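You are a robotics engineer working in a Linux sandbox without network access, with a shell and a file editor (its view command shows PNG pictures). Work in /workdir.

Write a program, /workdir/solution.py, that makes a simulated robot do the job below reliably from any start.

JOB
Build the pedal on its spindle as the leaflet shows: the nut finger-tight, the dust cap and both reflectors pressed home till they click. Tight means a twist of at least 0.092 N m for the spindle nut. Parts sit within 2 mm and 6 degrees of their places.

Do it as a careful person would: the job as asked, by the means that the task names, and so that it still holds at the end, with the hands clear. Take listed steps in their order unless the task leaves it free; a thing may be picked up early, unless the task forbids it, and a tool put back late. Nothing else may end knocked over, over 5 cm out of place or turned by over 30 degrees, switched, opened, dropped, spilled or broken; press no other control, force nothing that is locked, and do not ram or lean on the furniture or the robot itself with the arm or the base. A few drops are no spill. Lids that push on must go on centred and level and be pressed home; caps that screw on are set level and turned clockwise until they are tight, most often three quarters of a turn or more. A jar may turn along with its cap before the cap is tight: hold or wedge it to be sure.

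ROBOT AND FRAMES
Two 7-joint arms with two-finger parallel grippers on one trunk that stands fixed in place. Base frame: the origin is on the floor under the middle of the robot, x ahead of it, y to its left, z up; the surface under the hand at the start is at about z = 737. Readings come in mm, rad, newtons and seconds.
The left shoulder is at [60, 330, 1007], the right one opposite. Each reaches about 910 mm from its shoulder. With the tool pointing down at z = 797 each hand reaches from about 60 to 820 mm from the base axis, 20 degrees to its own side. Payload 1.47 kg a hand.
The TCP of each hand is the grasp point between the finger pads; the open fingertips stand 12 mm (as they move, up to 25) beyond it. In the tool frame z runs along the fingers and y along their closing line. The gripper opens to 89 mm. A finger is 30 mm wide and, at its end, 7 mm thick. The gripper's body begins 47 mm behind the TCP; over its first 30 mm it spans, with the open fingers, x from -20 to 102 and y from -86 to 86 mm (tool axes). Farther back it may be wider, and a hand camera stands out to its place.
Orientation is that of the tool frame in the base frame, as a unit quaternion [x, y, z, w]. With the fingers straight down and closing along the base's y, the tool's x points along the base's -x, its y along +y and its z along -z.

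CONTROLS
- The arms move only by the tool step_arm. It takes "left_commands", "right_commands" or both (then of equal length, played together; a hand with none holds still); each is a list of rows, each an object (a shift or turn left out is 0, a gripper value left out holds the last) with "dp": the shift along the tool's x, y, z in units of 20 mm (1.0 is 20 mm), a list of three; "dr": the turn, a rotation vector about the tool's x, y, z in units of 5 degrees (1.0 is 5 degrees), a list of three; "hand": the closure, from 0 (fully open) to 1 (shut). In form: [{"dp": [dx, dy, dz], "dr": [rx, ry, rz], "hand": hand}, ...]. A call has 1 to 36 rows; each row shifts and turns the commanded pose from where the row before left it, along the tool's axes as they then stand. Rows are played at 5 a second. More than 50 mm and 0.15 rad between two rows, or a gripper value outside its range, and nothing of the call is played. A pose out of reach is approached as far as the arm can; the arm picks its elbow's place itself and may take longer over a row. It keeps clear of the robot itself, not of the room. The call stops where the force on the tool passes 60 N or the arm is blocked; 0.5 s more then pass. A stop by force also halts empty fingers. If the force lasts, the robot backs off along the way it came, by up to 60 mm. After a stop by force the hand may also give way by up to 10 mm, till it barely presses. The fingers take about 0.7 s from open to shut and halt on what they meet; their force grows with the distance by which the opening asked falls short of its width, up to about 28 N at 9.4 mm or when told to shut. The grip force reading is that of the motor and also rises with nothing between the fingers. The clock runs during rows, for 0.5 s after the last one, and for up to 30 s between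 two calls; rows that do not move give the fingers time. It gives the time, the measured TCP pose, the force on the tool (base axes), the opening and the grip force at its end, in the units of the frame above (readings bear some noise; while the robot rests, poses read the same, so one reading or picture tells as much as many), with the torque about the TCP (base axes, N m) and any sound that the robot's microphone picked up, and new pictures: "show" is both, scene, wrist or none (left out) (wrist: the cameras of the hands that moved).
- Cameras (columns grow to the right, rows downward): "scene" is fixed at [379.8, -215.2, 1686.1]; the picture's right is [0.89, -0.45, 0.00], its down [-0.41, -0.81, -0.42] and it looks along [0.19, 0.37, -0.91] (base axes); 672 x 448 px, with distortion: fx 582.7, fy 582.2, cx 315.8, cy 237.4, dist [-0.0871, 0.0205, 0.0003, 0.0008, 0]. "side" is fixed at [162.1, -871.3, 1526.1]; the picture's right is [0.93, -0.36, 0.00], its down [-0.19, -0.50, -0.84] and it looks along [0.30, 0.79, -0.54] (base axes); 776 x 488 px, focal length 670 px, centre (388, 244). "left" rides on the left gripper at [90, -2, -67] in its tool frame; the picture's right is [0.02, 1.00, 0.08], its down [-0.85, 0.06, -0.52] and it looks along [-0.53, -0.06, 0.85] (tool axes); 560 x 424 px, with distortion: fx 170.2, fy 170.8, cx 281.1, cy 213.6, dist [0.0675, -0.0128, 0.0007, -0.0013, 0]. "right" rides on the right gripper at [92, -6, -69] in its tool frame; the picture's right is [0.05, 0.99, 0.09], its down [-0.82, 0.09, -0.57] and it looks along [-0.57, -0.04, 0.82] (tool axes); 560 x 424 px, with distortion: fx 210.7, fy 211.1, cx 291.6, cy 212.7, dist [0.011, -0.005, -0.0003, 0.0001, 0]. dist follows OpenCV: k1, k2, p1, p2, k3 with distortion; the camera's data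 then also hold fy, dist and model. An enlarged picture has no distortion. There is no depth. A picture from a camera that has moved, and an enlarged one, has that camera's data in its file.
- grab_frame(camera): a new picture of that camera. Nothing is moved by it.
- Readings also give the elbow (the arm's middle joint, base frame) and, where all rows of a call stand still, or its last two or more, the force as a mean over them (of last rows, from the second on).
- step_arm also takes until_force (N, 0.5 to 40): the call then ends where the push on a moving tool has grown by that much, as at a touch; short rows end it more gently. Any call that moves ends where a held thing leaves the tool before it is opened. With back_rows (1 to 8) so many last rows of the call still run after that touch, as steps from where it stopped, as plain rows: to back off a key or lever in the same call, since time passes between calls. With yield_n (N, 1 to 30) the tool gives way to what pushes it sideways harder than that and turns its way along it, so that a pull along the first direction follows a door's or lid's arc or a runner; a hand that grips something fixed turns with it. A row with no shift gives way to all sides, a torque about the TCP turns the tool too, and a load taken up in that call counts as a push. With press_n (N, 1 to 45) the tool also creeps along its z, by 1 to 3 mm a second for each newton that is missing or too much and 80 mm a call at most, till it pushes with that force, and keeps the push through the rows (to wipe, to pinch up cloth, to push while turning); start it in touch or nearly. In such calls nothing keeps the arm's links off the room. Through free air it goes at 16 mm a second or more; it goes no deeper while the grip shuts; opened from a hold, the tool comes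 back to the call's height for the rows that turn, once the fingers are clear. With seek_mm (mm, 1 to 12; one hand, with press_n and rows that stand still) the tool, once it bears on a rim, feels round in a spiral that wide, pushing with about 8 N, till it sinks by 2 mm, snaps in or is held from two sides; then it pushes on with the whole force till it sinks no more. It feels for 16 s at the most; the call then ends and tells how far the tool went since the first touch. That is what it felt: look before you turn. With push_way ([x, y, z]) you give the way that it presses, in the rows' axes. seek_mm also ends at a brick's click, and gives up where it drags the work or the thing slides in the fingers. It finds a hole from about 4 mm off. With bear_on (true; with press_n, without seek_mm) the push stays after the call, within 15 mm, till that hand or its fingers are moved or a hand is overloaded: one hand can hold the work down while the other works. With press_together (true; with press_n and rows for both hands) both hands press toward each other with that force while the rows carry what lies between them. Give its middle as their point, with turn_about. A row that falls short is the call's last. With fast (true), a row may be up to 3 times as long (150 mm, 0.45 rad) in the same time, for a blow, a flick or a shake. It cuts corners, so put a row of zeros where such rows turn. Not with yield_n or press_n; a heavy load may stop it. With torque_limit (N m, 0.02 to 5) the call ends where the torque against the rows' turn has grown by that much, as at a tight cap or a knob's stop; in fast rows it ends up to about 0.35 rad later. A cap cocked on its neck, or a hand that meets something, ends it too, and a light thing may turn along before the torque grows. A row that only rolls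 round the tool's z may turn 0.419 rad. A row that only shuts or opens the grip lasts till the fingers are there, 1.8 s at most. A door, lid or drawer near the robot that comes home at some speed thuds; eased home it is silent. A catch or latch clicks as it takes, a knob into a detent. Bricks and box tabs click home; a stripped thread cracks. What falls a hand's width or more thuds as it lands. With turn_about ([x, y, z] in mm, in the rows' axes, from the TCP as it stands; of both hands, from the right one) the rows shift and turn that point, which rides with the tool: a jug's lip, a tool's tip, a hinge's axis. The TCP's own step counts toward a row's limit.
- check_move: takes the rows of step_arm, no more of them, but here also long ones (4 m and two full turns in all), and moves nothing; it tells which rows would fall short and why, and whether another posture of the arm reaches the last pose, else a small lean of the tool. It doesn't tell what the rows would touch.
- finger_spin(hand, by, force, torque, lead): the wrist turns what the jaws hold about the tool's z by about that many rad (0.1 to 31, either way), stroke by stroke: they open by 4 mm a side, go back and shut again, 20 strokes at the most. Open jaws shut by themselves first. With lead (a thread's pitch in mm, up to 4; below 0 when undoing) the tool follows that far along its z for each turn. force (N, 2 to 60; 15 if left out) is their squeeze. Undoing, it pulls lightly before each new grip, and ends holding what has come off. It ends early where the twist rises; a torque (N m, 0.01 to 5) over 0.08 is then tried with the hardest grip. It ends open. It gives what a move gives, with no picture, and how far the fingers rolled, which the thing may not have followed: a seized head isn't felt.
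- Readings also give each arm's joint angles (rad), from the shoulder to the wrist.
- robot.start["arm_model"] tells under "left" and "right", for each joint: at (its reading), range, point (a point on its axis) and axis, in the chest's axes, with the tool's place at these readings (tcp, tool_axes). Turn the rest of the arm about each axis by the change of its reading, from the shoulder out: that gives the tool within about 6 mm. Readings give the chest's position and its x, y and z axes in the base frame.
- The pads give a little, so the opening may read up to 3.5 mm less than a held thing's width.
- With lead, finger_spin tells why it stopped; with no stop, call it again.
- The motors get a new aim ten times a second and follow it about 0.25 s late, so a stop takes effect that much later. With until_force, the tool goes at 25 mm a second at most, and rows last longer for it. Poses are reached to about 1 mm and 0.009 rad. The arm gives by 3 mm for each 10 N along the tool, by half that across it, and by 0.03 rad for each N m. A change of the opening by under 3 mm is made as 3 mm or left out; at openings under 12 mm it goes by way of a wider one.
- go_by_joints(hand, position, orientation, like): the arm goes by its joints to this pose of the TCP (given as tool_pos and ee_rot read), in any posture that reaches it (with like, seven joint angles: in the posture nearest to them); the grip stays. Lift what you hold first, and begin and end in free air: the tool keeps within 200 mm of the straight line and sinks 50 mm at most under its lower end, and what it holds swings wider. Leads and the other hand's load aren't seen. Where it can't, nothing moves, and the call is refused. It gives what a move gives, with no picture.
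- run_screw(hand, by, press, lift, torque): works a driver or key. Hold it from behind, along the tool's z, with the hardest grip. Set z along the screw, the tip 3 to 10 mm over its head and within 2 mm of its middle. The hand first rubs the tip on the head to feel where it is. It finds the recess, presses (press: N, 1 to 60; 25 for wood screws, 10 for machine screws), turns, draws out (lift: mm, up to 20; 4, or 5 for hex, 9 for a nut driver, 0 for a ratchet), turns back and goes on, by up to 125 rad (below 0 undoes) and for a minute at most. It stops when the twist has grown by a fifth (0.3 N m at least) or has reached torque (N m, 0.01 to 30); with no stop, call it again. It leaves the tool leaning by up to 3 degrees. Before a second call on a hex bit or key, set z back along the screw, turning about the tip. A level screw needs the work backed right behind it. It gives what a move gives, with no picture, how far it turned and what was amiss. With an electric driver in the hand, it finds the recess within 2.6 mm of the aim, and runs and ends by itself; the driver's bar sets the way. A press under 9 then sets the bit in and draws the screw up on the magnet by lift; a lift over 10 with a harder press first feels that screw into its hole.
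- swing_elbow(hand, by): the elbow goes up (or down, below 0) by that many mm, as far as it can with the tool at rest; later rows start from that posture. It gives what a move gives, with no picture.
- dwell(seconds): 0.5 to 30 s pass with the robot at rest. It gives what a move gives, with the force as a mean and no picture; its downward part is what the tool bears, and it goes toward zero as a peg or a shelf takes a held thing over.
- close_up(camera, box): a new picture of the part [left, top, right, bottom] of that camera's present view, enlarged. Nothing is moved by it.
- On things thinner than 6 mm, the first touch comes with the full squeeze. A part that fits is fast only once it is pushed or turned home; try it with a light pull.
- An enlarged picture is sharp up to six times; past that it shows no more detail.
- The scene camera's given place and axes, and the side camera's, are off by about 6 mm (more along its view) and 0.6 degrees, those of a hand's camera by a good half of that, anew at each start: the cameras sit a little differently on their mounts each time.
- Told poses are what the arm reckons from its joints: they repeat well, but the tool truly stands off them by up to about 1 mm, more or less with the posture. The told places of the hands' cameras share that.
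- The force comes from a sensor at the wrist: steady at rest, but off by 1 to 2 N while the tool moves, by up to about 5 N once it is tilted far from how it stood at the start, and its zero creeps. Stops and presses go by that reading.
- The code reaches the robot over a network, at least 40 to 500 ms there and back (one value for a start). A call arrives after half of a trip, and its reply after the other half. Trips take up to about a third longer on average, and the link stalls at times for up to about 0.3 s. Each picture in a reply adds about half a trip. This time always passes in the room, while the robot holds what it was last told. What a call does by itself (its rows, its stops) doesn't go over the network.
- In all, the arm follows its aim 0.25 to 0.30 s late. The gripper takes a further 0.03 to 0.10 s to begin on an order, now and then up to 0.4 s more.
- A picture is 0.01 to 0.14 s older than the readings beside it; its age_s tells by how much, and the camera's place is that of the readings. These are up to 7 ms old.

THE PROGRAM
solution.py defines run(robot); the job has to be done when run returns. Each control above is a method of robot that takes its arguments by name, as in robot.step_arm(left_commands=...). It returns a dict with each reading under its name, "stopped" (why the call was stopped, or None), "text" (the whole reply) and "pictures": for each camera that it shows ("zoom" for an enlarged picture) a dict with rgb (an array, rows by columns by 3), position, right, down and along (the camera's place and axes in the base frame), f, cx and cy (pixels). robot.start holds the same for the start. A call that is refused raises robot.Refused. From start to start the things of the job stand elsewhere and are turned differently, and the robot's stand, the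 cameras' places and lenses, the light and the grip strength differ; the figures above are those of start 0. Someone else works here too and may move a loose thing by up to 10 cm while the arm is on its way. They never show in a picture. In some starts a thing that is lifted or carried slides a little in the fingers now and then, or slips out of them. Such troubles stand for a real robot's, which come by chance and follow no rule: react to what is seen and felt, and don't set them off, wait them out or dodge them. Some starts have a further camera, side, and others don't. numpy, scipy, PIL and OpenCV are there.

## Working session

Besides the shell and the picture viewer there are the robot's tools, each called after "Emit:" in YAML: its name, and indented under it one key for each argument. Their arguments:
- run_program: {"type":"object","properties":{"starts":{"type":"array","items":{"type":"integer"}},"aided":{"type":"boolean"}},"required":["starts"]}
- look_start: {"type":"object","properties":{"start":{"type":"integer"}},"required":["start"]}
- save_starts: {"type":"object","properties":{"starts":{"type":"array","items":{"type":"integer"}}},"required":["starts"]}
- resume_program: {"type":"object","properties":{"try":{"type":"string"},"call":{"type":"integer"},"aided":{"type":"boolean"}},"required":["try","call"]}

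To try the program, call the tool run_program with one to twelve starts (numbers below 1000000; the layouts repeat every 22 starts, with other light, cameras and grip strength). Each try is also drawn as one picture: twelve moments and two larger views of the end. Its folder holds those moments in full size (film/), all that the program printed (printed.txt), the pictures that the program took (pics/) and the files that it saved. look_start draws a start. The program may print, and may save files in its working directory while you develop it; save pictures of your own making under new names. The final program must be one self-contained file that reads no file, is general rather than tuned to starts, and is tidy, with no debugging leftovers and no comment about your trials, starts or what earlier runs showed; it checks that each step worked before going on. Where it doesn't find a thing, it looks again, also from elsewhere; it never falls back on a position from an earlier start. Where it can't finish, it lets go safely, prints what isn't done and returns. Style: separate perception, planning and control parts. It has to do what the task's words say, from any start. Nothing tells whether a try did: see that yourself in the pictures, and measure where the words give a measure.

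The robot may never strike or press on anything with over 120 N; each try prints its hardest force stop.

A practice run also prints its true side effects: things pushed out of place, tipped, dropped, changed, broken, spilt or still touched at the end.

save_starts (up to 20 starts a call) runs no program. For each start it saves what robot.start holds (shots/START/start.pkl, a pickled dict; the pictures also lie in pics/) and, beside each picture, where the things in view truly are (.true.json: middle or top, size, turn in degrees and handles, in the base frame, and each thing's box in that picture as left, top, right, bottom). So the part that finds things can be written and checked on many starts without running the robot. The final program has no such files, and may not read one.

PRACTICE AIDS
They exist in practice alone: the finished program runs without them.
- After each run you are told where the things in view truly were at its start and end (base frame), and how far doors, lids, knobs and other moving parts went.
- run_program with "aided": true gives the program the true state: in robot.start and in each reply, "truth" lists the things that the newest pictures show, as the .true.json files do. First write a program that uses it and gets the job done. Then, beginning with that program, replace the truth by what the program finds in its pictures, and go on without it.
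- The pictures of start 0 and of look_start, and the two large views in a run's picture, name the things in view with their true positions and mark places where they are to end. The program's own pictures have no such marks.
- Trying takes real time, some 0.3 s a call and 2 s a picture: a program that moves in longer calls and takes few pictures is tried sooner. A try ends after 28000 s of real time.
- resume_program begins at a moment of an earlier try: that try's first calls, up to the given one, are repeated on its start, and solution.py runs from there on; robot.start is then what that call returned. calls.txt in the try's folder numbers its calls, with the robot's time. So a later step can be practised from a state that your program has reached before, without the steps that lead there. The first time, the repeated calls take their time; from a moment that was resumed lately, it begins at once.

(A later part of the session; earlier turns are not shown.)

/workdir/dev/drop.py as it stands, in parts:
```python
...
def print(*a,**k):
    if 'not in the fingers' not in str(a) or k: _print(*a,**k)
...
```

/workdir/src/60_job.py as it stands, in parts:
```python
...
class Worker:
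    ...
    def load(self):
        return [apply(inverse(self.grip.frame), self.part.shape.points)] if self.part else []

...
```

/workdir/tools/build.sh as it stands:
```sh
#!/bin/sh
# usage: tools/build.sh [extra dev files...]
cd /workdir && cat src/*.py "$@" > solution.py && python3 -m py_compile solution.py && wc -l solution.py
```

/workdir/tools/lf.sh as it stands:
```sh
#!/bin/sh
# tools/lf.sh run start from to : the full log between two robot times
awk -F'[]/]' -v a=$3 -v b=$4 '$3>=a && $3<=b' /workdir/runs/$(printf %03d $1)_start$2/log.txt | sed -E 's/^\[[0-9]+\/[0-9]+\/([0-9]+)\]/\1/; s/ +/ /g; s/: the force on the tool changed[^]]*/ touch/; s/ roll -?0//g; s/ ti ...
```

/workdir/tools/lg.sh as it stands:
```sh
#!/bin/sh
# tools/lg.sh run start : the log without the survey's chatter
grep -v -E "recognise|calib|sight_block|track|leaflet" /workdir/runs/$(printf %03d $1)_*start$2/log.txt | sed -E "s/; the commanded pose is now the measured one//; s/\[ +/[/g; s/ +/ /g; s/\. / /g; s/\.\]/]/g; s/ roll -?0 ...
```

```bash
cd /workdir && cat src/40_planning.py
```

```text
# ---------------------------------------------------------------------------------------------
# Planning: reach, clearance and routes
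# ---------------------------------------------------------------------------------------------

DOWN = turn(y=180)
EYE = np.array([90.0, 0.0, -67.0])  # about where a hand's camera sits in the tool frame
STANDOFF = 30.0  # how far the open hand backs off along its fingers
PUSH_GAP = 4.0  # how far above a part a push begins
ACROSS = 170  # how far a wrist may cross the middle, toward the parked arm
SIDES = -480, 390  # how far out it may go: to a bench on the right, and a wall on the left
# Room kept (sideways, underneath) round the fingers, the hand, and the middle line of the arm.
TIGHT = (1.4, 0.6), (8, 5), (62, 58)
ROOMY = (6, 0.6), (20, 18), (85, 80)
TRAVEL = (14, 14), (20, 18), (85, 80)


def carried(tools, points):
    """These points of the tool frame for each of many tool poses."""
    tools = np.float32(tools)
    return np.float32(points) @ tools[:, :3, :3].transpose(0, 2, 1) + tools[:, None, :3, 3]


def posture(shoulder, tools):
    """Where the forearm ends for these tool poses, and how far the last joint is off its middle."""
    x, y, z, tcp = np.moveaxis(tools[..., :3, :], -1, 0)
    behind = tcp - 247 * z
    inward = unit((shoulder - behind) * [1, 1, 0])
    inward = inward - (z - UP) * (dot(z, inward) / np.maximum(1 - z[..., 2], 1e-6))[..., None]
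    return behind + 76 * inward, np.degrees(np.arctan2(-dot(inward, y), -dot(inward, x)))


def effort(shoulder, tools, rise):
    """How awkward these tool poses are, if the hand is also to rise from them; infinite where out of reach."""
    wrist, twist = posture(shoulder, tools)
    stretch = np.maximum(length(wrist - shoulder), length(wrist + rise * UP - shoulder))
    under, roll, drop = np.degrees(np.arcsin(np.clip(-np.moveaxis(tools[..., 2, :3], -1, 0), -1, 1)))
    cost = (((90 - drop) / 35) ** 2 + (np.maximum(under, 0) / 25) ** 2 + (roll / 6) ** 2 + (twist / 100) ** 2
            + (np.maximum(stretch - 610, 0) / 25) ** 2 + (np.maximum(400 - stretch, 0) / 60) ** 2)
    if shoulder[1] > 0:  # a hand that leans while it reaches across swings its elbow toward the wall
        cost += ((90 - drop) / 30) ** 2 * np.clip((130 - tools[..., 1, 3]) / 80, 0, 3)
    possible = (stretch < 644) & (drop > 24) & (abs(twist) < 150) & (abs(roll) < 14)
    for y in (wrist[..., 1], (tools @ [0, 0, -160, 1])[..., 1]):
        possible &= (y * np.sign(shoulder[1]) > -ACROSS) & (y > SIDES[0]) & (y < SIDES[1])
    return np.where(possible, cost, np.inf)


class Room:
    """The scene as maps of heights. A hand that is above them all can also rise straight up."""

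    def __init__(self, scene, without=None):
        self.table = scene.table
        self.points = np.vstack([apply(pose, shape.cloud) for shape, pose in scene.things(without and without.shape)])
        self.corner, self.reliefs = self.points[:, :2].min(0) - 120, {}

    def heights(self, points, margin):
        """The height of the tallest thing within the margin of each point."""
        cell = max(1.0, margin / 6)
        if margin not in self.reliefs:
            cells = ((self.points[:, :2] - self.corner) / cell).astype(int)
            relief = np.full(cells.max(0) + int(120 / cell), self.table, np.float32)
            np.maximum.at(relief, tuple(cells.T), np.float32(self.points[:, 2]))
            ticks = np.arange(-6, 7) * cell
            self.reliefs[margin] = cv2.dilate(relief, np.uint8(np.hypot(ticks, ticks[:, None]) < margin + 0.1))
        relief = self.reliefs[margin]
        cells = ((points[..., :2] - np.float32(self.corner)) / np.float32(cell)).astype(np.int32)
        return relief[cells[..., 0].clip(0, len(relief) - 1), cells[..., 1].clip(0, relief.shape[1] - 1)]

    def lift(self, shoulder, tools, opening, margins, load=()):
        """How far each tool pose must rise for the arm, the hand and the points of its load to be clear."""
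        jaws, hand = hand_points(round(opening))
        wrist = posture(shoulder, tools)[0]
        forearm = wrist[:, None] + unit(shoulder - wrist)[:, None] * np.arange(0, 201, 40)[:, None]
        arm = np.hstack([carried(tools, np.outer([-150, -180, -215, -247], UP)), forearm])
        groups = carried(tools, np.vstack([jaws, *load])), carried(tools, hand), arm
        return np.max([(self.heights(points, side) - points[..., 2]).max(1) + under
                       for points, (side, under) in zip(groups, margins)], axis=0)

    def crowding(self, shoulder, tools, opening):
        """The cost of working this close to other things; infinite where the hand would touch them."""
        costs, free = np.full(len(tools), np.inf), np.arange(len(tools))
        for back in (0, STANDOFF):
            free = free[self.lift(shoulder, tools[free] @ shift(z=-back), opening, TIGHT) <= 0]
        sight = carried(tools[free], np.linspace(UP * 20, EYE, 20)[4:])
        costs[free] = (0.12 * self.lift(shoulder, tools[free], opening, ROOMY).clip(0, 20)
                       + (self.heights(sight, 6) > sight[..., 2] + 15).mean(1))
        return costs

    def free_spots(self, part):
        """A few places for the part on the bare table, well apart from everything and from each other."""
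        spots = np.array([(x, y, self.table) for x in range(420, 701, 20) for y in range(-340, 341, 20)])
        spots = spots[self.heights(spots, min(part.shape.radius + 45, 100)) < self.table + 1]
        chosen = []
        for spot in sorted(spots, key=lambda spot: length(spot[:2] - [500, 0])):
            if all(length(spot - other) > 150 for other in chosen):
                chosen.append(spot)
        return chosen[:4]


def sweep(shoulder, start, end, twist=0.0, step=30.0):
    """Poses on the straight line from start to end, turning the way round that the last joint allows.

    Twist is about how far that joint is off its middle at the start.
    """
    ends = []
    for pose, hint in ((start, twist), (end, 0.0)):
        lean = turn_onto(-UP, pose[:3, 2])
        natural = heading(apply(pose, -247 * UP) - shoulder) + hint
        facing = natural + wrapped(heading(pose[:3, 0] @ lean[:3, :3]) - natural)
        ends.append(np.array([*place(pose), *rotation_vector(lean), facing]))
    change = ends[1] - ends[0]
    count = int(max(length(change[:3]), 3.8 * (length(change[3:6]) + abs(change[6]))) / step) + 1
    return [nudge(values) @ turn(z=values[6] + 180) @ DOWN for values in np.linspace(*ends, count + 1)]


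def route(room, shoulder, start, end, opening, load, twist):
    """The corners of a way to the end: straight if that is clear, else up, across and down."""
    tools = np.array(sweep(shoulder, start, end, twist, 8))
    lift = room.lift(shoulder, tools, opening, TRAVEL, load)
    if length((place(end) - place(start))[:2]) > 110:  # far enough to meet something that has been moved
        lowest = carried(tools, np.vstack([*hand_points(round(opening)), *load]))[..., 2].min(1)
        lift = np.maximum(lift, room.table + 110 - lowest)
    if lift.max() <= 0:
        return [end]
    height = (tools[:, 2, 3] + lift).max() + 2
    return [shift(z=max(height - pose[2, 3], 3)) @ pose for pose in (start, end) if pose[2, 3] < height] + [end]


def viewpoints(room, shoulder, tool, opening, load):
    """Two poses above this one and side by side, from which its camera sees what the fingers are to meet."""
    sideways = unit(tool[:3, 1] * [1, 1, 0])
    options = []
    for back, middle, half in itertools.product((30, 0, 60), (0, -30, 30, -60, 60), (40, 28)):
        offsets = back * np.cross(sideways, UP) + np.outer(middle + np.linspace(-half, half, 9), sideways)
        tools = np.array([shift(*offset) @ tool for offset in offsets])
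        rise = max(30, room.lift(shoulder, tools, opening, TRAVEL, load).max() + 1)
        pair = shift(z=rise) @ tools[[0, -1]]
        stretch = length(posture(shoulder, pair)[0] - shoulder).max()
        options.append((half - rise - abs(back - 30) - 1.5 * abs(middle) - 20 * max(stretch - 640, 0), pair))
    return best_of(options)[1]


def overview(x, y, table):
    """The pose from which a hand's camera looks down on the table round this place."""
    return shift(x, y, table + 420) @ turn(z=180) @ DOWN @ turn(y=25) @ shift(*-EYE)


def parking(shoulder):
    side = np.sign(shoulder[1])
    return shift(*shoulder + [430, 35 * side, 110]) @ turn(z=180) @ DOWN @ turn(y=10)


# ---------------------------------------------------------------------------------------------
# Planning: grips, pushes and detours
# ---------------------------------------------------------------------------------------------

LEANS = sorted({sign * lean for sign in (-1, 1) for lean in (0, 5, 10, *np.arange(15, 60, 7.5), *range(60, 181, 15))})


@dataclass(eq=False)
class Grip:
    frame: np.ndarray  # the tool's pose in the part's frame
    width: float
    opening: float
    cost: float
    misses: int = 0  # how often the part, so held, has failed to go onto its seat


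@dataclass(eq=False)
class Plan:
    cost: float
    side: str
    grip: Grip
    end: np.ndarray  # the tool's pose where it lets go, or where it touches
    height: float = None  # of the part above its home there; None if it is only put down for a new grip


def finger_frame(height, spin, lean, across, back, width):
    """The tool's pose that puts the point at this height on a part's axis so far across and back on the fingers."""
    return shift(z=height) @ turn(z=spin) @ DOWN @ turn(y=lean) @ shift(-across, 0, back - fingertip(width))


@functools.cache
def grips_round(shape, *holds):
    """All the ways in which the hand can close round the shape, each with a cost for a poor hold."""
    grips = []
    for hold in holds:
        opening, middle = max(hold.width + 2 * hold.gap, 13), np.mean(hold.heights)
        jaws = np.vstack([hand_points(round(width + 1))[0] for width in (opening, hold.width)])
        hand = hand_shapes(round(opening))
        along, aside = np.meshgrid(np.linspace(*hold.heights, 15) - middle, np.linspace(-1, 1, 5) * hold.flat)
        for spin, lean, across, back in itertools.product(hold.headings, LEANS, (0, -7, 7, -13, 13),
                                                          (1.2, 2.7, 4.5, 7.5, 12)):
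            on_pad = complex(back, across) + (along + 1j * aside).ravel() * np.exp(1j * np.radians(lean))
            beyond = np.column_stack([abs(on_pad.imag) - 12.06, 3.84 - on_pad.real])
            inset = 2.5 - length(np.maximum(beyond, 0)) - np.minimum(beyond.max(1), 0)  # from the pad's rim
            if (inset > 0).mean() < (0.2 if hold.flat else 0.35):
                continue
            frame = finger_frame(middle, spin, lean, across, back, hold.width)
            frame = frame if hold.frame is None else hold.frame @ frame
            local = apply(inverse(frame), shape.points[::5])
            if not (shape.contains(apply(frame, jaws)).any()
                    or any(((local > piece.low - 4) & (local < piece.high + 4)).all(1).any() for piece in hand)):
                grips.append(Grip(frame, hold.width, opening, hold.cost + 3 * np.exp(-inset.clip(0) / 4).mean()))
    return grips


def grips_on(part):
    return grips_round(part.shape, *part.holds)


def fingertip_frames(opening):
    """The tool's poses that hold the fingers' ends, or their lowest corners, just above the origin."""
    return [finger_frame(PUSH_GAP, 0, np.degrees(lean), -12 * np.sign(lean) - 4 * np.sin(lean), 4 - 4 * np.cos(lean),
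                         opening) for lean in np.radians([lean for lean in LEANS if abs(lean) < 55])]


def pushes_on(part):
    """The ways of pushing on the part's top. Leaning fingers start short of the middle, as they slide under load."""
    return [Grip(shift(-1.3 * frame[0, 2], 0, part.shape.high[2]) @ frame, 0, part.seat.opening + 5,
                 0.5 * (tilt(frame) < 179)) for frame in fingertip_frames(part.seat.opening)]


def top_points(part):
    """The middle of a loose part's top, and some points toward its rim."""
    points = apply(part.pose, part.shape.points)
    top = points[points[:, 2] > points[:, 2].max() - 0.6]
    middle, rim = top.mean(0), [top[np.argmax(top @ spin[:3, 0])] for spin in spins(30)]
    return [middle] + [middle + share * (point - middle) for point, share in zip(rim, itertools.cycle((0.3, 0.6)))]


def slides(scene, part):
    """The short ways along which a loose part can slide without meeting anything or falling off anything."""
    points, things = apply(part.pose, part.shape.points[::3]) + 2.5 * UP, scene.things(part.shape)

    def free(way):
        return (abs(scene.ground(part.middle + way)[2] - scene.ground(part.middle)[2]) < 1
                and not any(shape.contains(apply(inverse(pose), points + way)).any() for shape, pose in things))
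    ways = [far * spin[:3, 0] for far in (14, 28) for spin in spins(30)]
    return [way for way in ways if all(free(share * way) for share in (0.3, 0.6, 0.9, 1.15))]


def aim(scene, part, held, tool, height):
    """The tool's pose, close to this one, that holds the part upright at this height above its home."""
    home = scene.home(part) @ shift(z=height)
    held = max((held @ s for s in part.symmetries), key=lambda h: np.trace((inverse(home) @ tool @ h)[:3, :3]))
    if not part.keyed:
        home = placed(turn_onto((tool @ held)[:3, 2], UP) @ tool @ held, place(home))
    return home @ inverse(held)


class Planner:
    def __init__(self, scene, shoulders):
        self.scene, self.shoulders, self.failures = scene, shoulders, []

    def avoid(self, side, tool):
        """Makes later plans prefer other poses to this one."""
        self.failures.append((side, tool))

    def rate(self, room, side, grips, poses, rise):
        """For each grip: its lowest cost on a part in any of these poses, and which pose that is."""
        if not grips:
            return np.zeros(0), np.zeros(0, int)
        shoulder, openings = self.shoulders[side], np.array([grip.opening for grip in grips])
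        tools = np.array(poses) @ np.array([grip.frame for grip in grips])[:, None]
        costs = effort(shoulder, tools, rise)
        for failed in (tool for hand, tool in self.failures if hand == side):
            alike = dot(tools[..., :3, :3], failed[:3, :3]).sum(-1) > 2.8
            costs += 2.0 * (alike & (length(tools[..., :3, 3] - place(failed)) < 40))
        for opening in set(openings):
            chosen = np.isfinite(costs) & (openings == opening)[:, None]
            costs[chosen] += np.concatenate([room.crowding(shoulder, batch, opening)
                                             for batch in np.array_split(tools[chosen], chosen.sum() // 500 + 1)])
        return costs.min(1), costs.argmin(1)

    def pickings(self, room, side, part, grips, pose):
        """The grips by which this hand can take the part from a pose, with the cost of that added."""
        costs, which = self.rate(room, side, grips, [pose @ s for s in part.symmetries], 110)
        return [replace(grip, frame=part.symmetries[k] @ grip.frame, cost=grip.cost + cost)
                for grip, cost, k in zip(grips, costs, which) if np.isfinite(cost)]

    def mountings(self, room, side, part, grips):
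        """The plans that take the part, held by one of these grips, onto its seat."""
        plans, turns = [], part.symmetries if part.keyed else spins(15)
        for rank, height in enumerate(part.seat.release):
            poses = [self.scene.home(part) @ shift(z=height) @ spin for spin in turns]
            costs, which = self.rate(room, side, grips, poses, part.seat.mouth - height + 20)
            if part.seat.on_body:  # the body is as wide as the part, and may be in the way of the shut fingers
                shut = [replace(grip, opening=grip.width) for grip in grips]
                costs[np.isinf(self.rate(room, side, shut, poses, 0)[0])] = np.inf
            plans += [Plan(grip.cost + cost + 5 * rank, side, grip, poses[k] @ grip.frame, height)
                      for grip, cost, k in zip(grips, costs, which) if np.isfinite(cost)]
        return plans

    def detours(self, room, part, starts):
        """The plans that put the part down where a new grip gets further with it."""
        endings = {side: [replace(plan.grip, cost=plan.cost)
                          for plan in self.mountings(room, side, part, grips_on(part))] for side in self.shoulders}
        rests = [rest @ flip for rest in part.rests[::3] for flip in part.flips]
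        plans = []
        for spot, rest in itertools.product(room.free_spots(part), rests):
            pose = part.resting(rest, spot)
            onward = min([grip.cost for side in endings
                          for grip in self.pickings(room, side, part, endings[side], pose)] + [25 + tilt(rest) / 12])
            for side, grips in starts.items():
                poses = [pose @ s for s in part.symmetries]
                costs, which = self.rate(room, side, grips, poses, 110)
                plans += [Plan(grip.cost + cost + onward + 4, side, grip, poses[k] @ grip.frame)
                          for grip, cost, k in zip(grips, costs, which) if np.isfinite(cost)]
        return plans

    def transfer(self, part, side, held=None, change=0.0):
        """The best way to get the part to its seat or nearer to it, or None.

        Side is the hand now in use, held its grip on the part, and change the cost of using the other.
        """
        room = Room(self.scene, part)
        starts = {side: [held]} if held else {
            hand: self.pickings(room, hand, part, grips_on(part), part.pose) for hand in self.shoulders}
        plans = [plan for hand, grips in starts.items() for plan in self.mountings(room, hand, part, grips)]
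        if held and held.misses > 1:
            plans = self.detours(room, part, starts) or plans
        elif all(plan.cost > 14 for plan in plans):
            plans += self.detours(room, part, starts)
        return cheapest(plans, side, change)

    def drag(self, part, side, change):
        """The best way to draw a loose part, under the shut fingers, to where it can be gripped; or None."""
        room, goals, plans = Room(self.scene, part), [], []
        for way in slides(self.scene, part):
            pose = shift(*way) @ part.pose
            grips = [grip for hand in self.shoulders for grip in self.pickings(room, hand, part, grips_on(part), pose)]
            nearness = 40 - length(place(pose) - place(self.scene.block)) / 10
            goals.append((min([grip.cost for grip in grips], default=nearness), way))
        tips = [Grip(shift(0, aside, -PUSH_GAP) @ frame, 0, 0, abs(aside) / 3)
                for frame in fingertip_frames(0) for aside in (0, -6.5, 6.5)]
        for (hand, shoulder), point in itertools.product(self.shoulders.items(), top_points(part)):
            poses, offset = [shift(*point) @ spin for spin in spins(15)], point - part.middle
            costs, which = self.rate(room, hand, tips, poses, 60)
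            costs += [tip.cost for tip in tips]
            for k, (onward, way) in itertools.product(np.argsort(costs)[:min(np.isfinite(costs).sum(), 2)], goals):
                tool = poses[which[k]] @ tips[k].frame
                path = np.array([shift(*share * way) @ tool for share in np.linspace(0.15, 1, 6)])
                tipping = 40 * (length((offset + offset[2] * unit(way))[:2]) / part.shape.radius) ** 2
                plans.append(Plan(costs[k] + onward + tipping + room.crowding(shoulder, path, 0).mean(), hand,
                                  Grip(inverse(part.pose) @ tool, 0, 0, 0), path[-1]))
        return cheapest([plan for plan in plans if np.isfinite(plan.cost)], side, change)

    def touch(self, part, side, grips, poses):
        """The best way to bring a hand to a mounted part by one of these grips, or None."""
        room, plans = Room(self.scene, part), []
        for hand in self.shoulders:
            costs, which = self.rate(room, hand, grips, poses, part.seat.mouth + 10)
            plans += [Plan(grip.cost + cost, hand, grip, poses[k] @ grip.frame)
                      for grip, cost, k in zip(grips, costs, which) if np.isfinite(cost)]
        return cheapest(plans, side, 2.5)

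    def push(self, part, side):
        turns = [turn(z=a + b) for a in (0, 180) for b in (0, -20, 20, -40, 40)] if part.keyed else spins(15)
        return self.touch(part, side, pushes_on(part), [self.scene.home(part) @ spin for spin in turns])

    def tighten(self, nut, side):
        width = nut.holds[0].width
        grip = Grip(finger_frame(2.0, 0, 0, 0, 0, width), width, width + 9, 0)
        pose = placed(upright(nut.pose, np.zeros(3)), place(self.scene.home(nut)))
        return self.touch(nut, side, [grip], [pose @ s for s in nut.symmetries])

    def swivel(self, body, side, angle):
        """How to take the mounted body by its collar, so as to turn it by this angle."""
        poses = [body.pose @ turn(z=angle / 2) @ s for s in body.symmetries]
        plan = self.touch(body, side, grips_round(body.shape, body.holds[0]), poses)
        return plan and replace(plan, end=about(place(body.pose), turn(z=-angle / 2)) @ plan.end)


def cheapest(plans, side, change):
    """The best plan, or None. Change is the cost of using the other hand."""
    return min(plans, key=lambda plan: plan.cost + change * (plan.side != side), default=None)
```

```bash
cd /workdir && cat src/50_control.py; cat dev/log.py; cat tools/state.py; cat tools/lq.sh
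```

```text
# ---------------------------------------------------------------------------------------------
# Control
# ---------------------------------------------------------------------------------------------

EASY_JOINTS = [0, -0.3, 0, 1.5, 0, 1.5, 0]  # rad: elbow up, wrist bent down


class Setback(Exception):
    """A step went wrong in a way that another attempt may mend."""


def rows_through(start, poses):
    """The rows of step_arm that lead through these poses."""
    steps = [inverse(a) @ b for a, b in zip([start, *poses], poses)]
    return [{"dp": (place(step) / 20).tolist(), "dr": (rotation_vector(step) / 5).tolist()} for step in steps]


def straight(start, end, step):
    """Poses that lead straight to the end, at most step mm and a few degrees apart."""
    offset, rotation = place(end) - place(start), rotation_vector(inverse(start) @ end)
    count = int(max(length(offset) / step, length(rotation) / min(step, 8))) + 1
    return [shift(*offset * t) @ start @ turn(*rotation * t) for t in np.arange(1, count + 1) / count]


class Arm:
    """One arm with its gripper. Its pose is the one that the tool was last told to take."""

    def __init__(self, robot, side):
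        self.robot, self.side, self.reply = robot, side, robot.start
        model = robot.start["arm_model"][side]
        self.shoulder = np.add(robot.start["chest position"], model["point"][0])
        self.sense = -np.sign(np.dot(model["axis"][6], model["tool_axes"][2]))
        self.pose, self.clicked = self.measured, False

    def read(self, name):
        return np.array(self.reply[f"{self.side}_{name}"], float)

    @property
    def measured(self):
        return shift(*self.read("tool_pos")) @ turn(*Rotation.from_quat(self.read("ee_rot")).as_rotvec(degrees=True))

    @property
    def force(self):
        return self.read("wrist_force")

    @property
    def width(self):
        return float(self.read("gripper_width"))

    @property
    def joints(self):
        return np.degrees(self.read("joint angles"))

    @property
    def twist(self):
        return self.sense * self.joints[6]

    @property
    def wound(self):
        """Whether the shoulder, the upper arm or the forearm has rolled so far that it hampers the hand."""
        return (abs(self.joints[[0, 2, 4]]) > [135, 135, 115]).any()

    def call(self, control, **arguments):
        try:
            self.reply = control(**arguments)
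        except self.robot.Refused as refusal:
            raise Setback(f"a move was refused ({refusal})") from refusal
        self.clicked |= bool(re.search(r"heard:.*(click|snap)", self.reply["text"]))

    def play(self, poses, **options):
        """Goes through the poses, one in each row. Returns whether nothing stopped it."""
        for first in range(0, len(poses), 36):
            batch = poses[first:first + 36]
            self.call(self.robot.step_arm, **{f"{self.side}_commands": rows_through(self.pose, batch)}, **options)
            if self.reply["stopped"] or re.search("out of reach|leant on", self.reply["text"]):
                self.pose = self.measured
                return False
            self.pose = batch[-1]
        return True

    def can_play(self, poses):
        """Whether the arm could go through these poses, judged by as many of them as fit into one call."""
        rows = rows_through(self.pose, poses[::-(len(poses) // 36 + 1)][::-1])
        try:
            return "fall short" not in self.robot.check_move(**{f"{self.side}_commands": rows})["text"]
        except self.robot.Refused:
            return False

    def move(self, pose, step=8.0, **options):
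        return self.play(straight(self.pose, pose, step), **options)

    def retreat(self, pose):
        """Moves the empty hand away, even if the robot takes that for losing its hold and stops."""
        any(self.move(pose) for _ in range(3))

    @property
    def elbow_astray(self):
        """Whether the elbow should be swung back over the line from shoulder to wrist.

        With a straight wrist that may wind the arm, so then it is done only to keep off the wall.
        """
        wrist = posture(self.shoulder, self.pose)[0]
        stray = dot(self.read("elbow") - self.shoulder, unit(np.cross(UP, wrist - self.shoulder)))
        return abs(stray) > 55 and (self.joints[5] > 35 or self.read("elbow")[1] > SIDES[1] + 15)

    def raise_elbow(self):
        self.call(self.robot.swing_elbow, hand=self.side, by=150)
        self.pose = self.measured

    def unwind(self, pose):
        """Goes to this pose by the joints, into an easy posture. Returns whether there was a way."""
        try:
            self.call(self.robot.go_by_joints, hand=self.side, position=place(pose).tolist(),
                      orientation=Rotation.from_matrix(pose[:3, :3]).as_quat().tolist(), like=EASY_JOINTS)
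        except Setback:
            return False
        self.pose = self.measured
        return True

    def reached(self, pose, tolerance):
        """Whether the freely moving tool is at this pose. If not, later moves start from where it is."""
        error = inverse(pose) @ self.measured
        if length(place(error)) < tolerance and length(rotation_vector(error)) < tolerance / 1.5:
            return True
        self.pose = self.measured
        return False

    def approach(self, pose):
        """Moves slowly to the pose, or to a touch just short of it. From an earlier touch it backs off."""
        start = self.pose
        if not self.move(pose, 4, until_force=5) and length(place(pose) - place(self.pose)) > 3.5:
            self.move(start)
            raise Setback("the hand met something on its way in")

    def grip(self, width):
        closure = float(np.clip(1 - width / 89, 0, 1))
        self.call(self.robot.step_arm, **{f"{self.side}_commands": [{"hand": closure}, {}, {}]})

    def press(self, depth, force, step, to_click=False, sway=np.eye(4)):
        """Goes down in steps, by this depth or till it pushes this hard, and eases off. Returns how far it sank.

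        The arm is springy and pushes sideways too, so each step gives way to the sideways load.
        Sway is a motion made to and fro with the steps, which frees a part that sticks.
        """
        start, zero, load, sunk = self.pose, self.force, np.zeros(3), 0.0
        self.clicked = False
        while load[2] < force and sunk < depth - 0.5 and not (to_click and self.clicked):
            down = min(step, max(depth - sunk + load[2], 1.8), max(force - load[2], 1.8))
            going = self.move(shift(*np.clip(0.25 * load[:2], -2, 2), -down) @ sway @ self.pose)
            load, sunk, sway = self.force - zero, start[2, 3] - self.measured[2, 3], inverse(sway)
            skid = length(self.measured[:2, 3] - start[:2, 3])
            if not going or skid > 4 or self.measured[2, 3] - self.pose[2, 3] > 60:
                break
        self.move(placed(start, place(self.measured)))
        return sunk

    def work_down(self, depth, limit, axis):
        """Presses a tight ring this far down its shaft. Returns the least force that moved it.

        A ring leaps when it gives, so the force is raised only while it sticks. Upright fingers
        twist it to and fro about the axis; leaning ones press on its near and its far side in turn.
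        """
        start, opening, leaning = self.pose, self.width, tilt(self.pose) < 160
        way = leaning * unit(start[:3, 2] * [1, 1, 0])
        force, least, sunk, stalls = 14, limit, 0.0, 0
        for offset in [0] + [-3.5, 2] * 9:
            twist = 12 if offset and not leaning and sunk < depth - 2.5 else 0
            self.retreat(shift(*offset * way - sunk * UP) @ start)
            gain = self.press(PUSH_GAP + depth - sunk + 6, force, 3.5, sway=about(axis, turn(z=twist))) - PUSH_GAP
            if not -1 < self.width - opening < 4:  # the load has forced the fingers onto the shaft or round the ring
                break
            self.retreat(shift(z=PUSH_GAP) @ self.pose)
            sunk, stalls = sunk + gain, stalls + 1 if gain < 0.6 and force == limit else 0
            least = min(least, force) if gain > 2.5 else least
            if stalls == 2 or force == limit and sunk > depth - 2:
                break
            force = limit if sunk > depth - 2.5 else min(force + 8 * (gain < 2.5), limit)
        return least

    def press_hardest(self):
        """Pushes down with all the force that the arm allows, and eases off."""
        start = self.pose
        self.play([start] * 20, press_n=45, yield_n=2, push_way=(-UP @ start[:3, :3]).tolist())
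        self.pose = placed(start, place(self.measured))

    def work_free(self, pivot, zero):
        """Lifts what is held off its place, rocking it about the pivot under a light pull if it sticks."""
        start, rise, angle = self.pose, 4.5, 0.0
        for _ in range(30):
            if not self.move(shift(z=rise) @ about(pivot, turn(*start[:3, 0] * angle)) @ start):
                return False
            pull, risen = zero[2] - self.force[2], apply(self.measured @ inverse(start), pivot)[2] - pivot[2]
            if risen > 8:
                return True
            rise += np.clip((4.3 - pull) / 1.2, -2, 4)
            angle = np.copysign(min(abs(angle) + 2.5, 11), -angle) if pull > 2.2 else 0.0
        return False

    def is_held_down(self):
        """Whether what the fingers hold resists a light pull."""
        start, zero = self.pose, self.force
        self.move(shift(z=3) @ start)
        held = zero[2] - self.force[2] > 1.8 and self.measured[2, 3] < start[2, 3] + 1
        self.move(start)
        return held

    def spin(self, angle, torque, lead):
        """Screws on what is between the fingers. Returns whether the twist rose to this torque."""
        self.call(self.robot.finger_spin, hand=self.side, by=angle, force=15, torque=torque, lead=lead)
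        self.pose = self.measured
        return "rose to the torque" in self.reply["text"]

    def wrench(self, torque):
        """Grips the nut between the open fingers and turns it on slowly. Returns whether it took this torque."""
        self.move(self.pose @ turn(z=-60 * (self.twist < 0)))  # back by one flat, to give the wrist room
        opening, zero, tight = self.width, self.read("torque")[2], False
        self.grip(0)
        for _ in range(40):
            going = self.move(self.pose @ turn(z=1.5))
            tight = self.read("torque")[2] - zero > torque
            if tight or not going:
                break
        self.grip(opening)
        return tight

# ---- dev logging (not part of the final program) ----
import time, pickle, sys
from PIL import Image
np.set_printoptions(precision=2, suppress=True, linewidth=220)
_T0=time.time(); _W=[None]; _N=[0]; _LOG=open('log.txt','w')
def _p(*a):
    w=_W[0]; print(f"[{time.time()-_T0:.0f}/{time.process_time():.0f}/{w.arm.reply['time_s'] if w else 0:.0f}]",*a,file=_LOG,flush=True)
def _pose(P): return 'None' if P is None else f"{place(P)} yaw {heading(P[:3,0]):.1f} tilt {tilt(P):.1f}"
def _tool(P): return f"{place(P).round(0)} face {heading(np.cross(UP,P[:3,1])*-1):.0f} lean {np.degrees(np.arcsin(P[2,0])):.0f} roll {np.degrees(np.arcsin(P[2,1])):.0f}"
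def _wrap(owner,name,after=None,before=None):
    f=owner[name] if isinstance(owner,dict) else getattr(owner,name)
    def g(*a,**k):
        if before: before(*a,**k)
        r=f(*a,**k)
        if after: after(r,*a,**k)
        return r
    if isinstance(owner,dict): owner[name]=g
    else: setattr(owner,name,g)
_G=globals(); _SC=[]; _LAST={}
_wrap(Worker,'__init__',lambda r,s,robot:_W.__setitem__(0,s))
def _look(v,s,points):
    _N[0]+=1; v.n=_N[0]
    pickle.dump(dict(jpg=cv2.imencode('.png',v.rgb.astype(np.uint8))[1],f=v.focal,c=v.centre,pose=v.pose,tool=s.arm.pose,width=s.arm.width,side=s.arm.side,
      held=s.part and (s.part.name,s.grip.frame),
      scene=s.scene and dict(block=s.scene.block,board=s.scene.board,scale=s.scene.scale,leaflet=s.scene.leaflet,parts=[(p.pose,p.mounted) for p in s.scene.parts])),open(f'v{v.n:03d}.pkl','wb'))
_wrap(Worker,'look',_look)
def _mark(v,shape,pose,sc):
    w=_W[0]; name=next((p.name for p in w.scene.parts if p.shape is shape),'block') if w.scene else 'block0'
    _LAST.setdefault(v.n,{})[name]=(pose,sc); pickle.dump(_LAST,open('fits.pkl','wb'))
_wrap(_G,'match',lambda r,v,shape,*a,**k:(_SC.append(f'v{v.n}:{r[0]:.2f}'),_mark(v,shape,r[1],r[0])))
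_wrap(_G,'measure',lambda r,vs,shape,*a,**k:(_SC.append(f'={r[0]:.2f} t{tilt(r[1]):.1f}'),[_mark(v,shape,r[1],r[0]) for v in vs]))
def _sc():
    s=' '.join(_SC); _SC.clear(); return s
def _truth(name):
    w=_W[0]; key={'seal':'pedal seal','red bearing':'red sealed','green bearing':'green sealed','body':'pedal body','nut':'spindle nut','first reflector':'reflector','second reflector':'reflector'}.get(name,name)
    return [(t['centre'],t['yaw'],t['tilt']) for t in _TR[0] if key in t['name']] or ''
_TR=[[]]
_wrap(_G,'camera_error',lambda r,s:_p('calib',round(r[0],2),place(r[1]@s[0][0].pose)-s[0][0].eye,rotation_vector(r[1])))
_wrap(_G,'sight_block',lambda r,*a:_p('sight_block',a[1],_sc()))
_wrap(_G,'size_block',lambda r,*a:_p('size_block',_pose(r[0]),round(r[1],4),_truth('block')))
_wrap(_G,'track_board',lambda r,v,sc:_p('track',_pose(sc.board),_pose(sc.block),_sc()))
_wrap(_G,'find_leaflet',lambda r,v,sc:_p('leaflet',f'v{v.n}',_pose(r)))
_wrap(_G,'recognise',lambda r,v,sc,part,pt:_p('recognise',part.name,pt,'->',round(r[0],2),_pose(r[1]),_sc(),_truth(part.name)))
_wrap(_G,'measure_loose',lambda r,v,sc,part:_p('loose',part.name,r,part.middle,_pose(part.pose),'table',round(sc.table,1),_sc(),_truth(part.name)))
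_wrap(_G,'measure_fixture',lambda r,v,sc:_p('fixture',r,_pose(sc.block),('body '+_pose(inverse(sc.block@sc.body.seat.home)@sc.body.pose)) if sc.body.mounted else '',_sc()))
_wrap(_G,'measure_mounted',lambda r,v,sc,part:_p('mounted',part.name,r,_pose(inverse(sc.home(part))@part.pose),'high',round(heading(-part.pose[:3,2])),_sc(),_truth(part.name)))
_wrap(_G,'measure_held',lambda r,v,tool,part,e,*a:_p('held',*(('None',) if r is None else ('d(tool)',place(r)-place(e),'rot',rotation_vector(r@inverse(e)))),_sc()))
def _plan(kind):
    return lambda r,s,part,*a,**k:_p(kind,part.name,None if r is None else f"{r.side} cost {r.cost:.1f} w {r.grip.width:.0f} "+(f"pick {_tool(part.pose@r.grip.frame)} " if kind=='transfer' and len(a)<2 else '')+f"end {_tool(r.end)} h {r.height} foot {place(inverse(r.grip.frame))}")
for _k in('transfer','touch'): _wrap(Planner,_k,_plan(_k))
_PR=[None]
def _note(r,s,control,**k):
    reply=s.reply
    ex=[l[:200] for l in reply['text'].split('\n') if l and not l.startswith(('left_','right_','chest','time_s','left joints','right joints','stops so far','hardest press'))]
    if _PR[0] is not None:
        F=s.force-_PR[0][1]; _PR[0][2].append((f"{_PR[0][0]-s.measured[2,3]:.1f}:{F[2]:.0f}({F[0]:.0f},{F[1]:.0f})"+(lambda d:f">{d:.1f}" if abs(d)>=1.5 else "")(dot(place(s.measured)-place(_PR[0][3]),np.cross(UP,_PR[0][3][:3,1])))).replace('-0,','0,').replace('-0)','0)').replace('(0,0)','').replace(':-0',':0')+(str(ex) if ex else ''))
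    elif ex and not _SW[0]: _p('   reply',s.side,ex,_tool(s.measured),'w',s.width,'F',s.force)
_wrap(Arm,'call',_note)
_SW=[0]; _EL=[0]
_wrap(Arm,'raise_elbow',lambda r,s:_SW.__setitem__(0,0),lambda s:_SW.__setitem__(0,1))
def _elb(r,s,c,**k):
    e=s.reply['left_elbow'][1]
    if e>410 and abs(e-_EL[-1])>12: _p('ELBOW',s.reply['left_elbow'],np.degrees(s.reply['left_joint angles']).round(0),_tool(s.pose),list(k)[-1]); _EL.append(e)
    _EL[0]=max(_EL[0],e)
_EL.append(0); _wrap(Arm,'call',_elb)
_wrap(Arm,'unwind',lambda r,s,p:_p('UNWIND',s.side,s.joints.round(0)))
_wrap(_G,'gauge',lambda r,v,sc,p:_SC.append(f'g{sc.gauged[-1]:.3f}/{sc.scale:.3f}'))
def _pb(s,*a,**k): _PR[0]=(s.pose[2,3],s.force,[],s.pose)
def _pa(name):
    def f(r,s,*a,**k):
        L=_PR[0][2]; _PR[0]=None
        L=[x for i,x in enumerate(L) if not x.endswith(':0') or i==len(L)-1]
        _p(name,np.round(a[:3],1) if name=='press' else '',r if not isinstance(r,float) else round(r,1),' '.join(L),'w',s.width)
    return f
for _k in('press','work_free','is_held_down'): _wrap(Arm,_k,_pa(_k),_pb)
_wrap(Arm,'can_play',lambda r,s,p:r or _p('cannot play',_CM[0]))
_wrap(Arm,'reached',lambda r,s,p,t:r or _p('not reached',place(s.measured)-place(p),rotation_vector(inverse(p)@s.measured)))
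_wrap(Setback,'__init__',lambda r,s,*a:_p('SETBACK',*a))
_CM=['']
class _Spy:
    def __init__(s,r): s.r=r
    def __getattr__(s,n):
        f=getattr(s.r,n)
        if n in('start','Refused'): return f
        def g(**k):
            r=f(**k)
            if 'truth' in r and n in('close_up','grab_frame'): _TR[0]=r['truth']
            if n=='check_move': _CM[0]=r['text'][:250]
            return r
        return g
_run=run
def run(robot):
    try: _run(_Spy(robot))
    finally: print('real',round(time.time()-_T0),'cpu',round(time.process_time()),'views',_N[0],'elbow',_EL[0])
_TQ=[None]
_wrap(Arm,'call',lambda r,s,c,**k:_TQ[0] is not None and _TQ[0].append(s.read('torque')[2]))
def _wa(r,s,*a):
    _p('wrench',r,'twist',round(s.twist),' '.join(f'{t:.2f}' for t in _TQ[0])); _TQ[0]=None
_wrap(Arm,'wrench',_wa,lambda s,*a:_TQ.__setitem__(0,[]))
_wrap(Planner,'drag',lambda r,s,part,*a:_p('DRAGPLAN',part.name,None if r is None else f"{r.side} cost {r.cost:.1f} {_tool(part.pose@r.grip.frame)} way {place(r.end)-place(part.pose@r.grip.frame)}"))
"""tools/state.py run/start view seated_count [side]: writes dev/_state.py, which restores the scene as it was at that view"""
import sys
exec(open('/workdir/dev/view.py').read().split("if __name__")[0])
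r,n,k=sys.argv[1],int(sys.argv[2]),int(sys.argv[3]); mounts={}
for i in range(1,len(glob.glob(rundir(r)+'/v*.pkl'))+1):
    d=pickle.load(open(f'{rundir(r)}/v{i:03d}.pkl','rb')); mounts[d['side']]=(inverse(d['tool'])@d['pose']).tolist()
    if i==n: s=d['scene']; side=d['side']
l=lambda p:None if p is None else p.tolist()
open('/workdir/dev/_state.py','w').write(f'''
def _restore(robot):
    b=Builder(robot); A=lambda p:None if p is None else np.array(p)
    b.scene=sc=Scene(A({l(s['block'])}),{s['scale']}); sc.leaflet=A({l(s['leaflet'])}); sc.board=A({l(s.get('board',s['block']))})
    for i,(p,(pose,m)) in enumerate(zip(sc.parts,{[(l(p),m) for p,m in s['parts']]})):
        p.pose=A(pose); p.mounted=m; p.seated=p.locked=i<{k}
    for side,m in {mounts}.items(): b.cameras[side].mount=A(m); b.cameras[side].calibrated=True
    b.planner=Planner(sc,{{side:arm.shoulder for side,arm in b.arms.items()}}); b.arm=b.arms[{side!r}]
    return b
def run(robot):
    b=_restore(_Spy(robot))
    try:
        for p in b.scene.parts[{k}:{sys.argv[4] if len(sys.argv)>4 else 8}]: b.fit(p); print(p.name,'fitted')
    except Setback as e: print('stopped',e)
    b.withdraw()
''')
#!/bin/sh
# tools/lq.sh run start from to : the log between two robot times, without match scores
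/workdir/tools/lg.sh $1 $2 | awk -v a=${3:-0} -v b=${4:-99999} '$1>=a && $1<=b' | sed -E 's/ [0-9]+:-?[01]\.[0-9][0-9]//g; s/ t[0-9]+\.[0-9]//g; s/ g0\.[0-9]+\/[01]\.[0-9]+//g' | sed -E 's/: the force on the tool changed[^]]*/ touch/; s/ =-?[01]\.[0-9]+//g' | cut -c1-${W:-280}
```

```bash
cd /workdir && python3 tools/state.py 47/190 80 4 5; tools/build.sh dev/log.py dev/_state.py; grep -n "157[0-9]\.\|158[0-9]\." runs/047_start195/calls.txt | cut -c1-150 | head
```

```text
2419 solution.py
924:924 1570.2 s step_arm
925:925 1571.3 s step_arm
926:926 1572.3 s step_arm
927:927 1575.2 s step_arm
928:928 1577.9 s step_arm
929:929 1580.3 s step_arm
930:930 1582.0 s step_arm
931:931 1584.4 s step_arm
932:932 1586.1 s step_arm
933:933 1588.3 s step_arm
```

Emit:
resume_program:
  try: "047_start190"
  call: 578

```text
start 190: the program ran to its end; ended at 1262 s after 214 calls; force stops 0; side effects: none; picture: runs/051_start190/film.png
truly, at the start (base frame, mm): pedal seal middle [553.0, 97.0, 762.0], turned -69.0 degrees; red sealed bearing middle [620.0, 108.0, 763.0], turned -71.0 degrees; pedal body middle [660.0, 202.0, 780.0], turned 178.0 degrees; green sealed bearing middle [595.0, -167.0, 764.0], turned -96.0 degrees; spindle nut middle [659.0, -232.0, 746.0], turned 76.0 degrees; dust cap middle [787.0, 27.0, 752.0], turned 96.0 degrees; pedal reflector middle [715.0, -99.0, 777.0], turned 116.0 degrees; pedal reflector middle [764.0, -129.0, 777.0], turned 111.0 degrees; spindle block middle [624.0, -27.0, 814.0], turned -81.0 degrees; pedal board middle [652.0, -23.0, 754.0], turned -81.0 degrees
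truly, at the end (base frame, mm): pedal body middle [626.0, -25.0, 829.0], turned 100.0 degrees; green sealed bearing middle [626.0, -25.0, 863.0], turned -8.0 degrees; spindle nut middle [626.0, -25.0, 871.0], turned 152.0 degrees; dust cap middle [787.0, 27.0, 752.0], turned 96.0 degrees; pedal reflector middle [716.0, -98.0, 777.0], turned 116.0 degrees; pedal reflector middle [765.0, -128.0, 777.0], turned 111.0 degrees
nut: it has turned in the fingers
nut: it has turned in the fingers
nut: it did not stay on
nut fitted
```

```bash
cd /workdir && W=200 tools/lq.sh 51 190 | head -70
```

```text
830 reply right ['heard: thud'] [547 -147 1058] face -180 lean 25 w 88.8 F [-1 -1.4 0.9]
830 transfer nut None
830 DRAGPLAN nut right cost 22.7 [727 -164 795] face 120 lean 15 way [-0 -28 0]
852 loose nut True [732.31 -157.59 760.83] [733.22 -153.51 760.83] yaw -12.5 tilt 90.0 table 743.7 
852 transfer nut None
852 DRAGPLAN nut right cost 27.2 [727 -161 791] face 135 lean -0 way [14 -24.25 -0 ]
870 press [7 2 1.8] 5.6 5.5:2 5.6:5 5.5:0 w 0.0
873 reply right ["stopped in row 7 (right hand) touch] [731 -166 790] face 135 lean -0 w 0.0 F [-0.1 -0.4 1.5]
874 transfer nut right cost 18.0 w 13 pick [744 -193 782] face -103 lean 60 end [618 -6 891] face -66 lean -30 h 7.0 foot [-10.81 -0 24.2 ]
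892 loose nut True [734.61 -162.78 760.1 ] [735.5 -158.7 760.1] yaw -12.4 tilt 90.0 table 743.0 
892 transfer nut right cost 18.5 w 13 pick [732 -175 782] face -102 lean 60 end [617 -5 892] face -66 lean -30 h 7.0 foot [-10.81 0 26 ]
907 work_free True -10.5:0 w 14.0
907 transfer nut right cost 2.8 w 13 end [617 -5 892] face -66 lean -30 h 7.0 foot [-10.81 0 26 ]
917 fixture True [626.08 -24.62 755.1 ] yaw 8.9 body [-0 0 0] yaw -88.9
917 held d(tool) [0.59 -0.45 0.75] rot [0.42 22.85 1.45]
917 SETBACK it has turned in the fingers
917 transfer nut right cost 25.4 w 13 end [482 -163 778] face -59 lean 37 roll 1 foot [-10.22 -0.45 26.75]
930 not reached [1.09 0.06 -0.64] [0.07 0.13 -0.23]
931 held d(tool) [0.95 -0.22 -1.81] rot [0.69 -8.78 -1.08]
931 SETBACK it has turned in the fingers
931 transfer nut right cost 6.2 w 13 end [616 -3 888] face -65 lean -44 roll 1 h 7.0 foot [-9.26 -0.67 24.94]
940 not reached [-0.44 0.28 -1.85] [0.3 0.03 -0.35]
944 fixture True [625.82 -24 754.85] yaw 8.9 body [0 0 0] yaw -88.9
944 held d(tool) [-0.13 -0.22 0.12] rot [-0.82 -0.44 -1.06]
951 held d(tool) [-0.22 -0.49 0.29] rot [-0.59 0.15 -0.53]
957 press [5.8 5 1.8] 2.8 2.8:2 2.8:5 2.8:3 w 12.0
958 reply right ['right hand out of reach, approached as far as the arm can: row 4 (row 4: the arm is stretched; short by 3.0 mm and 0.07 rad)'] [622 -1 890] face -76 lean -44 roll 1 w 12.0 F [1 -0.7 
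961 is_held_down True 0.3:-4 0.4:0 w 12.0
963 reply right ['heard: thud'] [621 -0 889] face -76 lean -44 roll 1 w 21.2 F [-1 -1 -0.1]
964 reply right ['right hand out of reach, approached as far as the arm can: row 1 (row 1: the arm is stretched; short by 4.0 mm and 0.0 rad)'] [620 1 889] face -76 lean -44 roll 1 w 21.2 F [-0.9 -1.1
965 reply right ['right hand out of reach, approached as far as the arm can: row 1 (row 1: the arm is stretched; short by 4.0 mm and 0.0 rad)'] [618 3 892] face -75 lean -43 roll 1 w 21.2 F [-0.9 -0.9
966 reply right ['right hand out of reach, approached as far as the arm can: row 1 (row 1: the arm is stretched; short by 5.0 mm and 0.0 rad)'] [618 4 894] face -75 lean -43 roll 1 w 21.2 F [-0.9 -0.6
966 touch nut right cost 0.0 w 12 end [626 -24 896] face -165 lean -0 foot [0 0 26.86]
980 fixture True [626.66 -25.22 755.79] yaw 8.8 body [-0 0 0] yaw -89.0
980 mounted nut False [0.64 -0.93 9.45] yaw 6.5 high -116 
980 touch nut right cost 0.5 w 12 end [627 -25 896] face 135 lean -0 foot [0 0 26.85]
992 fixture True [626.96 -25.4 756.19] yaw 8.8 body [0 0 0] yaw -89.0
992 mounted nut False [0.64 -0.93 9.45] yaw 6.5 high -116 
992 touch nut right cost 0.2 w 12 end [627 -25 897] face -105 lean -0 foot [0 0 26.85]
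1005 fixture True [626.56 -25.37 756.04] yaw 8.9 body [0 0 0] yaw -89.1
1005 mounted nut False [0.64 -0.93 9.45] yaw 6.5 high -116 
1005 SETBACK it did not stay on
1014 not reached [1.4 -0.2 -1.2] [0.34 -0.13 0.03]
1020 not reached [-1.15 0.09 0.66] [0.04 0.07 0.36]
1024 transfer nut right cost 6.7 w 12 pick [667 -93 783] face 103 lean -5 end [624 -18 904] face -66 lean -5 h 7.0 foot [-6.62 -0 28.02]
1046 loose nut True [664.28 -84.11 759.45] [664.28 -84.11 755.27] yaw 66.5 table 744.2 
1046 transfer nut right cost 6.3 w 12 pick [670 -91 783] face 126 lean -5 end [623 -18 903] face -66 lean -5 h 7.0 foot [-6.62 -0 28.02]
1060 work_free True -11.7:0 w 12.0
1060 transfer nut right cost 0.8 w 12 end [623 -18 903] face -66 lean -5 h 7.0 foot [-6.62 -0 28.02]
1072 fixture True [626.53 -25.22 756.12] yaw 8.8 body [0 0 0] yaw -89.1
1072 held d(tool) [0.56 -0.05 0.97] rot [0.1 4.14 0.05]
1078 held d(tool) [-0.1 -0.01 0.11] rot [0.05 -0.01 0.13]
1083 press [5.8 5 1.8] 5.6 5.6:1 5.5:0 w 12.0
1088 is_held_down True -0.1:-6 -0.1:-2 w 12.0
1091 touch nut right cost 0.0 w 12 end [627 -25 897] face -156 lean -0 foot [0 0 26.85]
1099 fixture True [626.74 -25.09 756.09] yaw 8.9 body [0 0 0] yaw -89.2
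1099 mounted nut True [0.05 -0.19 6.2 ] yaw 14.6 tilt 0.1 high 72 
1099 touch nut right cost 0.0 w 12 end [627 -25 896] face -157 lean -0 foot [0 0 26.85]
1170 reply right ['fingers rolled: 18.675', 'strokes: 7'] [627 -26 899] face 33 lean -0 w 19.2 F [-0.9 -0.4 0.6]
1224 reply right ['fingers rolled: 11.502', 'strokes: 6', 'stopped: the twist at the wrist rose to the torque asked for'] [626 -26 897] face 104 lean -0 roll -1 w 19.2 F [-0.9 -0.1 0.5]
1240 wrench True twist -59 -0.02 -0.04 0.04 0.05 0.04 0.06 0.07 0.06 0.06 0.06 0.08 0.17 -0.02
1250 fixture True [626.58 -25.23 756 ] yaw 8.7 body [0 0 0] yaw -89.0
1250 mounted nut True [0.03 -0.17 0.33] yaw 23.5 tilt 0.3 high 36 
```

```bash
cd /workdir && tools/lf.sh 47 195 1540 1610 | cut -c1-220 | head -30; python3 - <<'E'
import pickle
for i in range(90,100):
    d=pickle.load(open(f'/workdir/runs/047_start195/v{i:03d}.pkl','rb'))
    print(i,d['side'],d['held'] and d['held'][0],[(p is not None,m) for p,m in d['scene']['parts']][5])
E
```

```text
1555 loose dust cap True [ 782.57 -259.18 747.17] [ 782.57 -259.18 737.52] yaw 15.1 table 737.5 v94:0.89 v95:0.89 =0.88 t0.0 v94:0.66 v95:0.70 =0.65 t179.9 
1555 transfer dust cap right cost 1.6 w 30 pick [ 786. -259. 764.] face -180 lean 10 end [645. 23. 885.] face -141 lean 10 h 0.9 foot [-8.49 -0. 25.53]
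1572 work_free True -4.4:-1 -10.5:-1(0,1) w 30.0
1572 transfer dust cap right cost 0.3 w 30 end [645. 23. 885.] face -141 lean 10 h 0.9 foot [-8.49 -0. 25.53]
1575 reply right ['heard: thud', 'stopped in row 7 (right hand): the held thing left the tool; the commanded pose is now the measured one'] [ 772. -235. 910.] face -176 lean 10 w 0.0 F [-0.1 -0.6 0.9]
1575 SETBACK the dust cap is not in the fingers
1588 track [642.46 19.72 748.63] yaw -5.5 [643.57 19.49 748.63] yaw -5.6 v96:0.94 v96:0.55
1588 recognise dust cap [ 578.4 -102.53 752.52] -> 0.42 [ 573.67 -111.12 771.11] yaw 145.3 tilt 90.0 v101:0.58 v101:0.60 v101:0.63 v101:0.62 v101:0.00 v101:0.52 v101:0.57 v101:0.55 v101:0.00 
1588 recognise dust cap [742.8 192.27 752.52] -> 0.34 [726.36 193.25 763.7 ] yaw -1.6 tilt 90.0 v102:0.33 v102:0.34 v102:0.34 v102:0.21 v102:0.20 v102:0.33 v102:0.21 v102:0.13 
1588 recognise dust cap [619.2 205.07 752.52] -> 0.34 [615.01 204.11 763.7 ] yaw -6.6 tilt 90.0 v103:0.33 v103:0.34 v103:0.34 v103:0.23 v103:0.30 v103:0.34 v103:0.22 v103:0.44 v103:0.44 
1588 recognise dust cap [730.8 193.07 752.52] -> 0.35 [726.65 193.32 763.7 ] yaw -4.5 tilt 90.0 v104:0.33 v104:0.34 v104:0.35 v104:0.21 v104:0.28 v104:0.34 v104:0.23 v104:0.33 v104:0.44 v104:0.44 
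1609 track [640.69 19.79 748.63] yaw -5.6 [642.09 21.38 748.63] yaw -5.6 v105:0.96 v105:0.45
1609 recognise dust cap [602.4 154.67 752.52] -> 0.3 [611.07 153.07 771.11] yaw 82.6 tilt 90.0 v110:0.21 v110:0.26 v110:0.30 v110:0.22 v110:0.24 v110:0.20 
1609 recognise dust cap [ 576.8 -111.33 752.52] -> 0.19 [ 566.68 -106.85 771.11] yaw 96.0 tilt 90.0 v111:0.17 v111:0.19 v111:0.16 v111:0.22 v111:0.22 v111:0.18 
1609 recognise dust cap [603.2 166.67 752.52] -> 0.19 [600.46 166.83 771.11] yaw 25.0 tilt 90.0 v112:0.21 v112:0.19 v112:0.15 v112:0.23 v112:0.23 v112:0.19 
1609 recognise dust cap [ 610. -157.73 752.52] -> 0.29 [ 604.2 -158.73 763.7 ] yaw -5.9 tilt 90.0 v113:0.13 v113:0.16 v113:0.29 v113:0.28 v113:0.27 v113:0.38 v113:0.43 v113:0.43 
90 right None (False, False)
91 right None (False, False)
92 right None (False, False)
93 right None (False, False)
94 right None (True, False)
95 right None (True, False)
96 left None (False, False)
97 left None (False, False)
98 left None (False, False)
99 left None (False, False)
```

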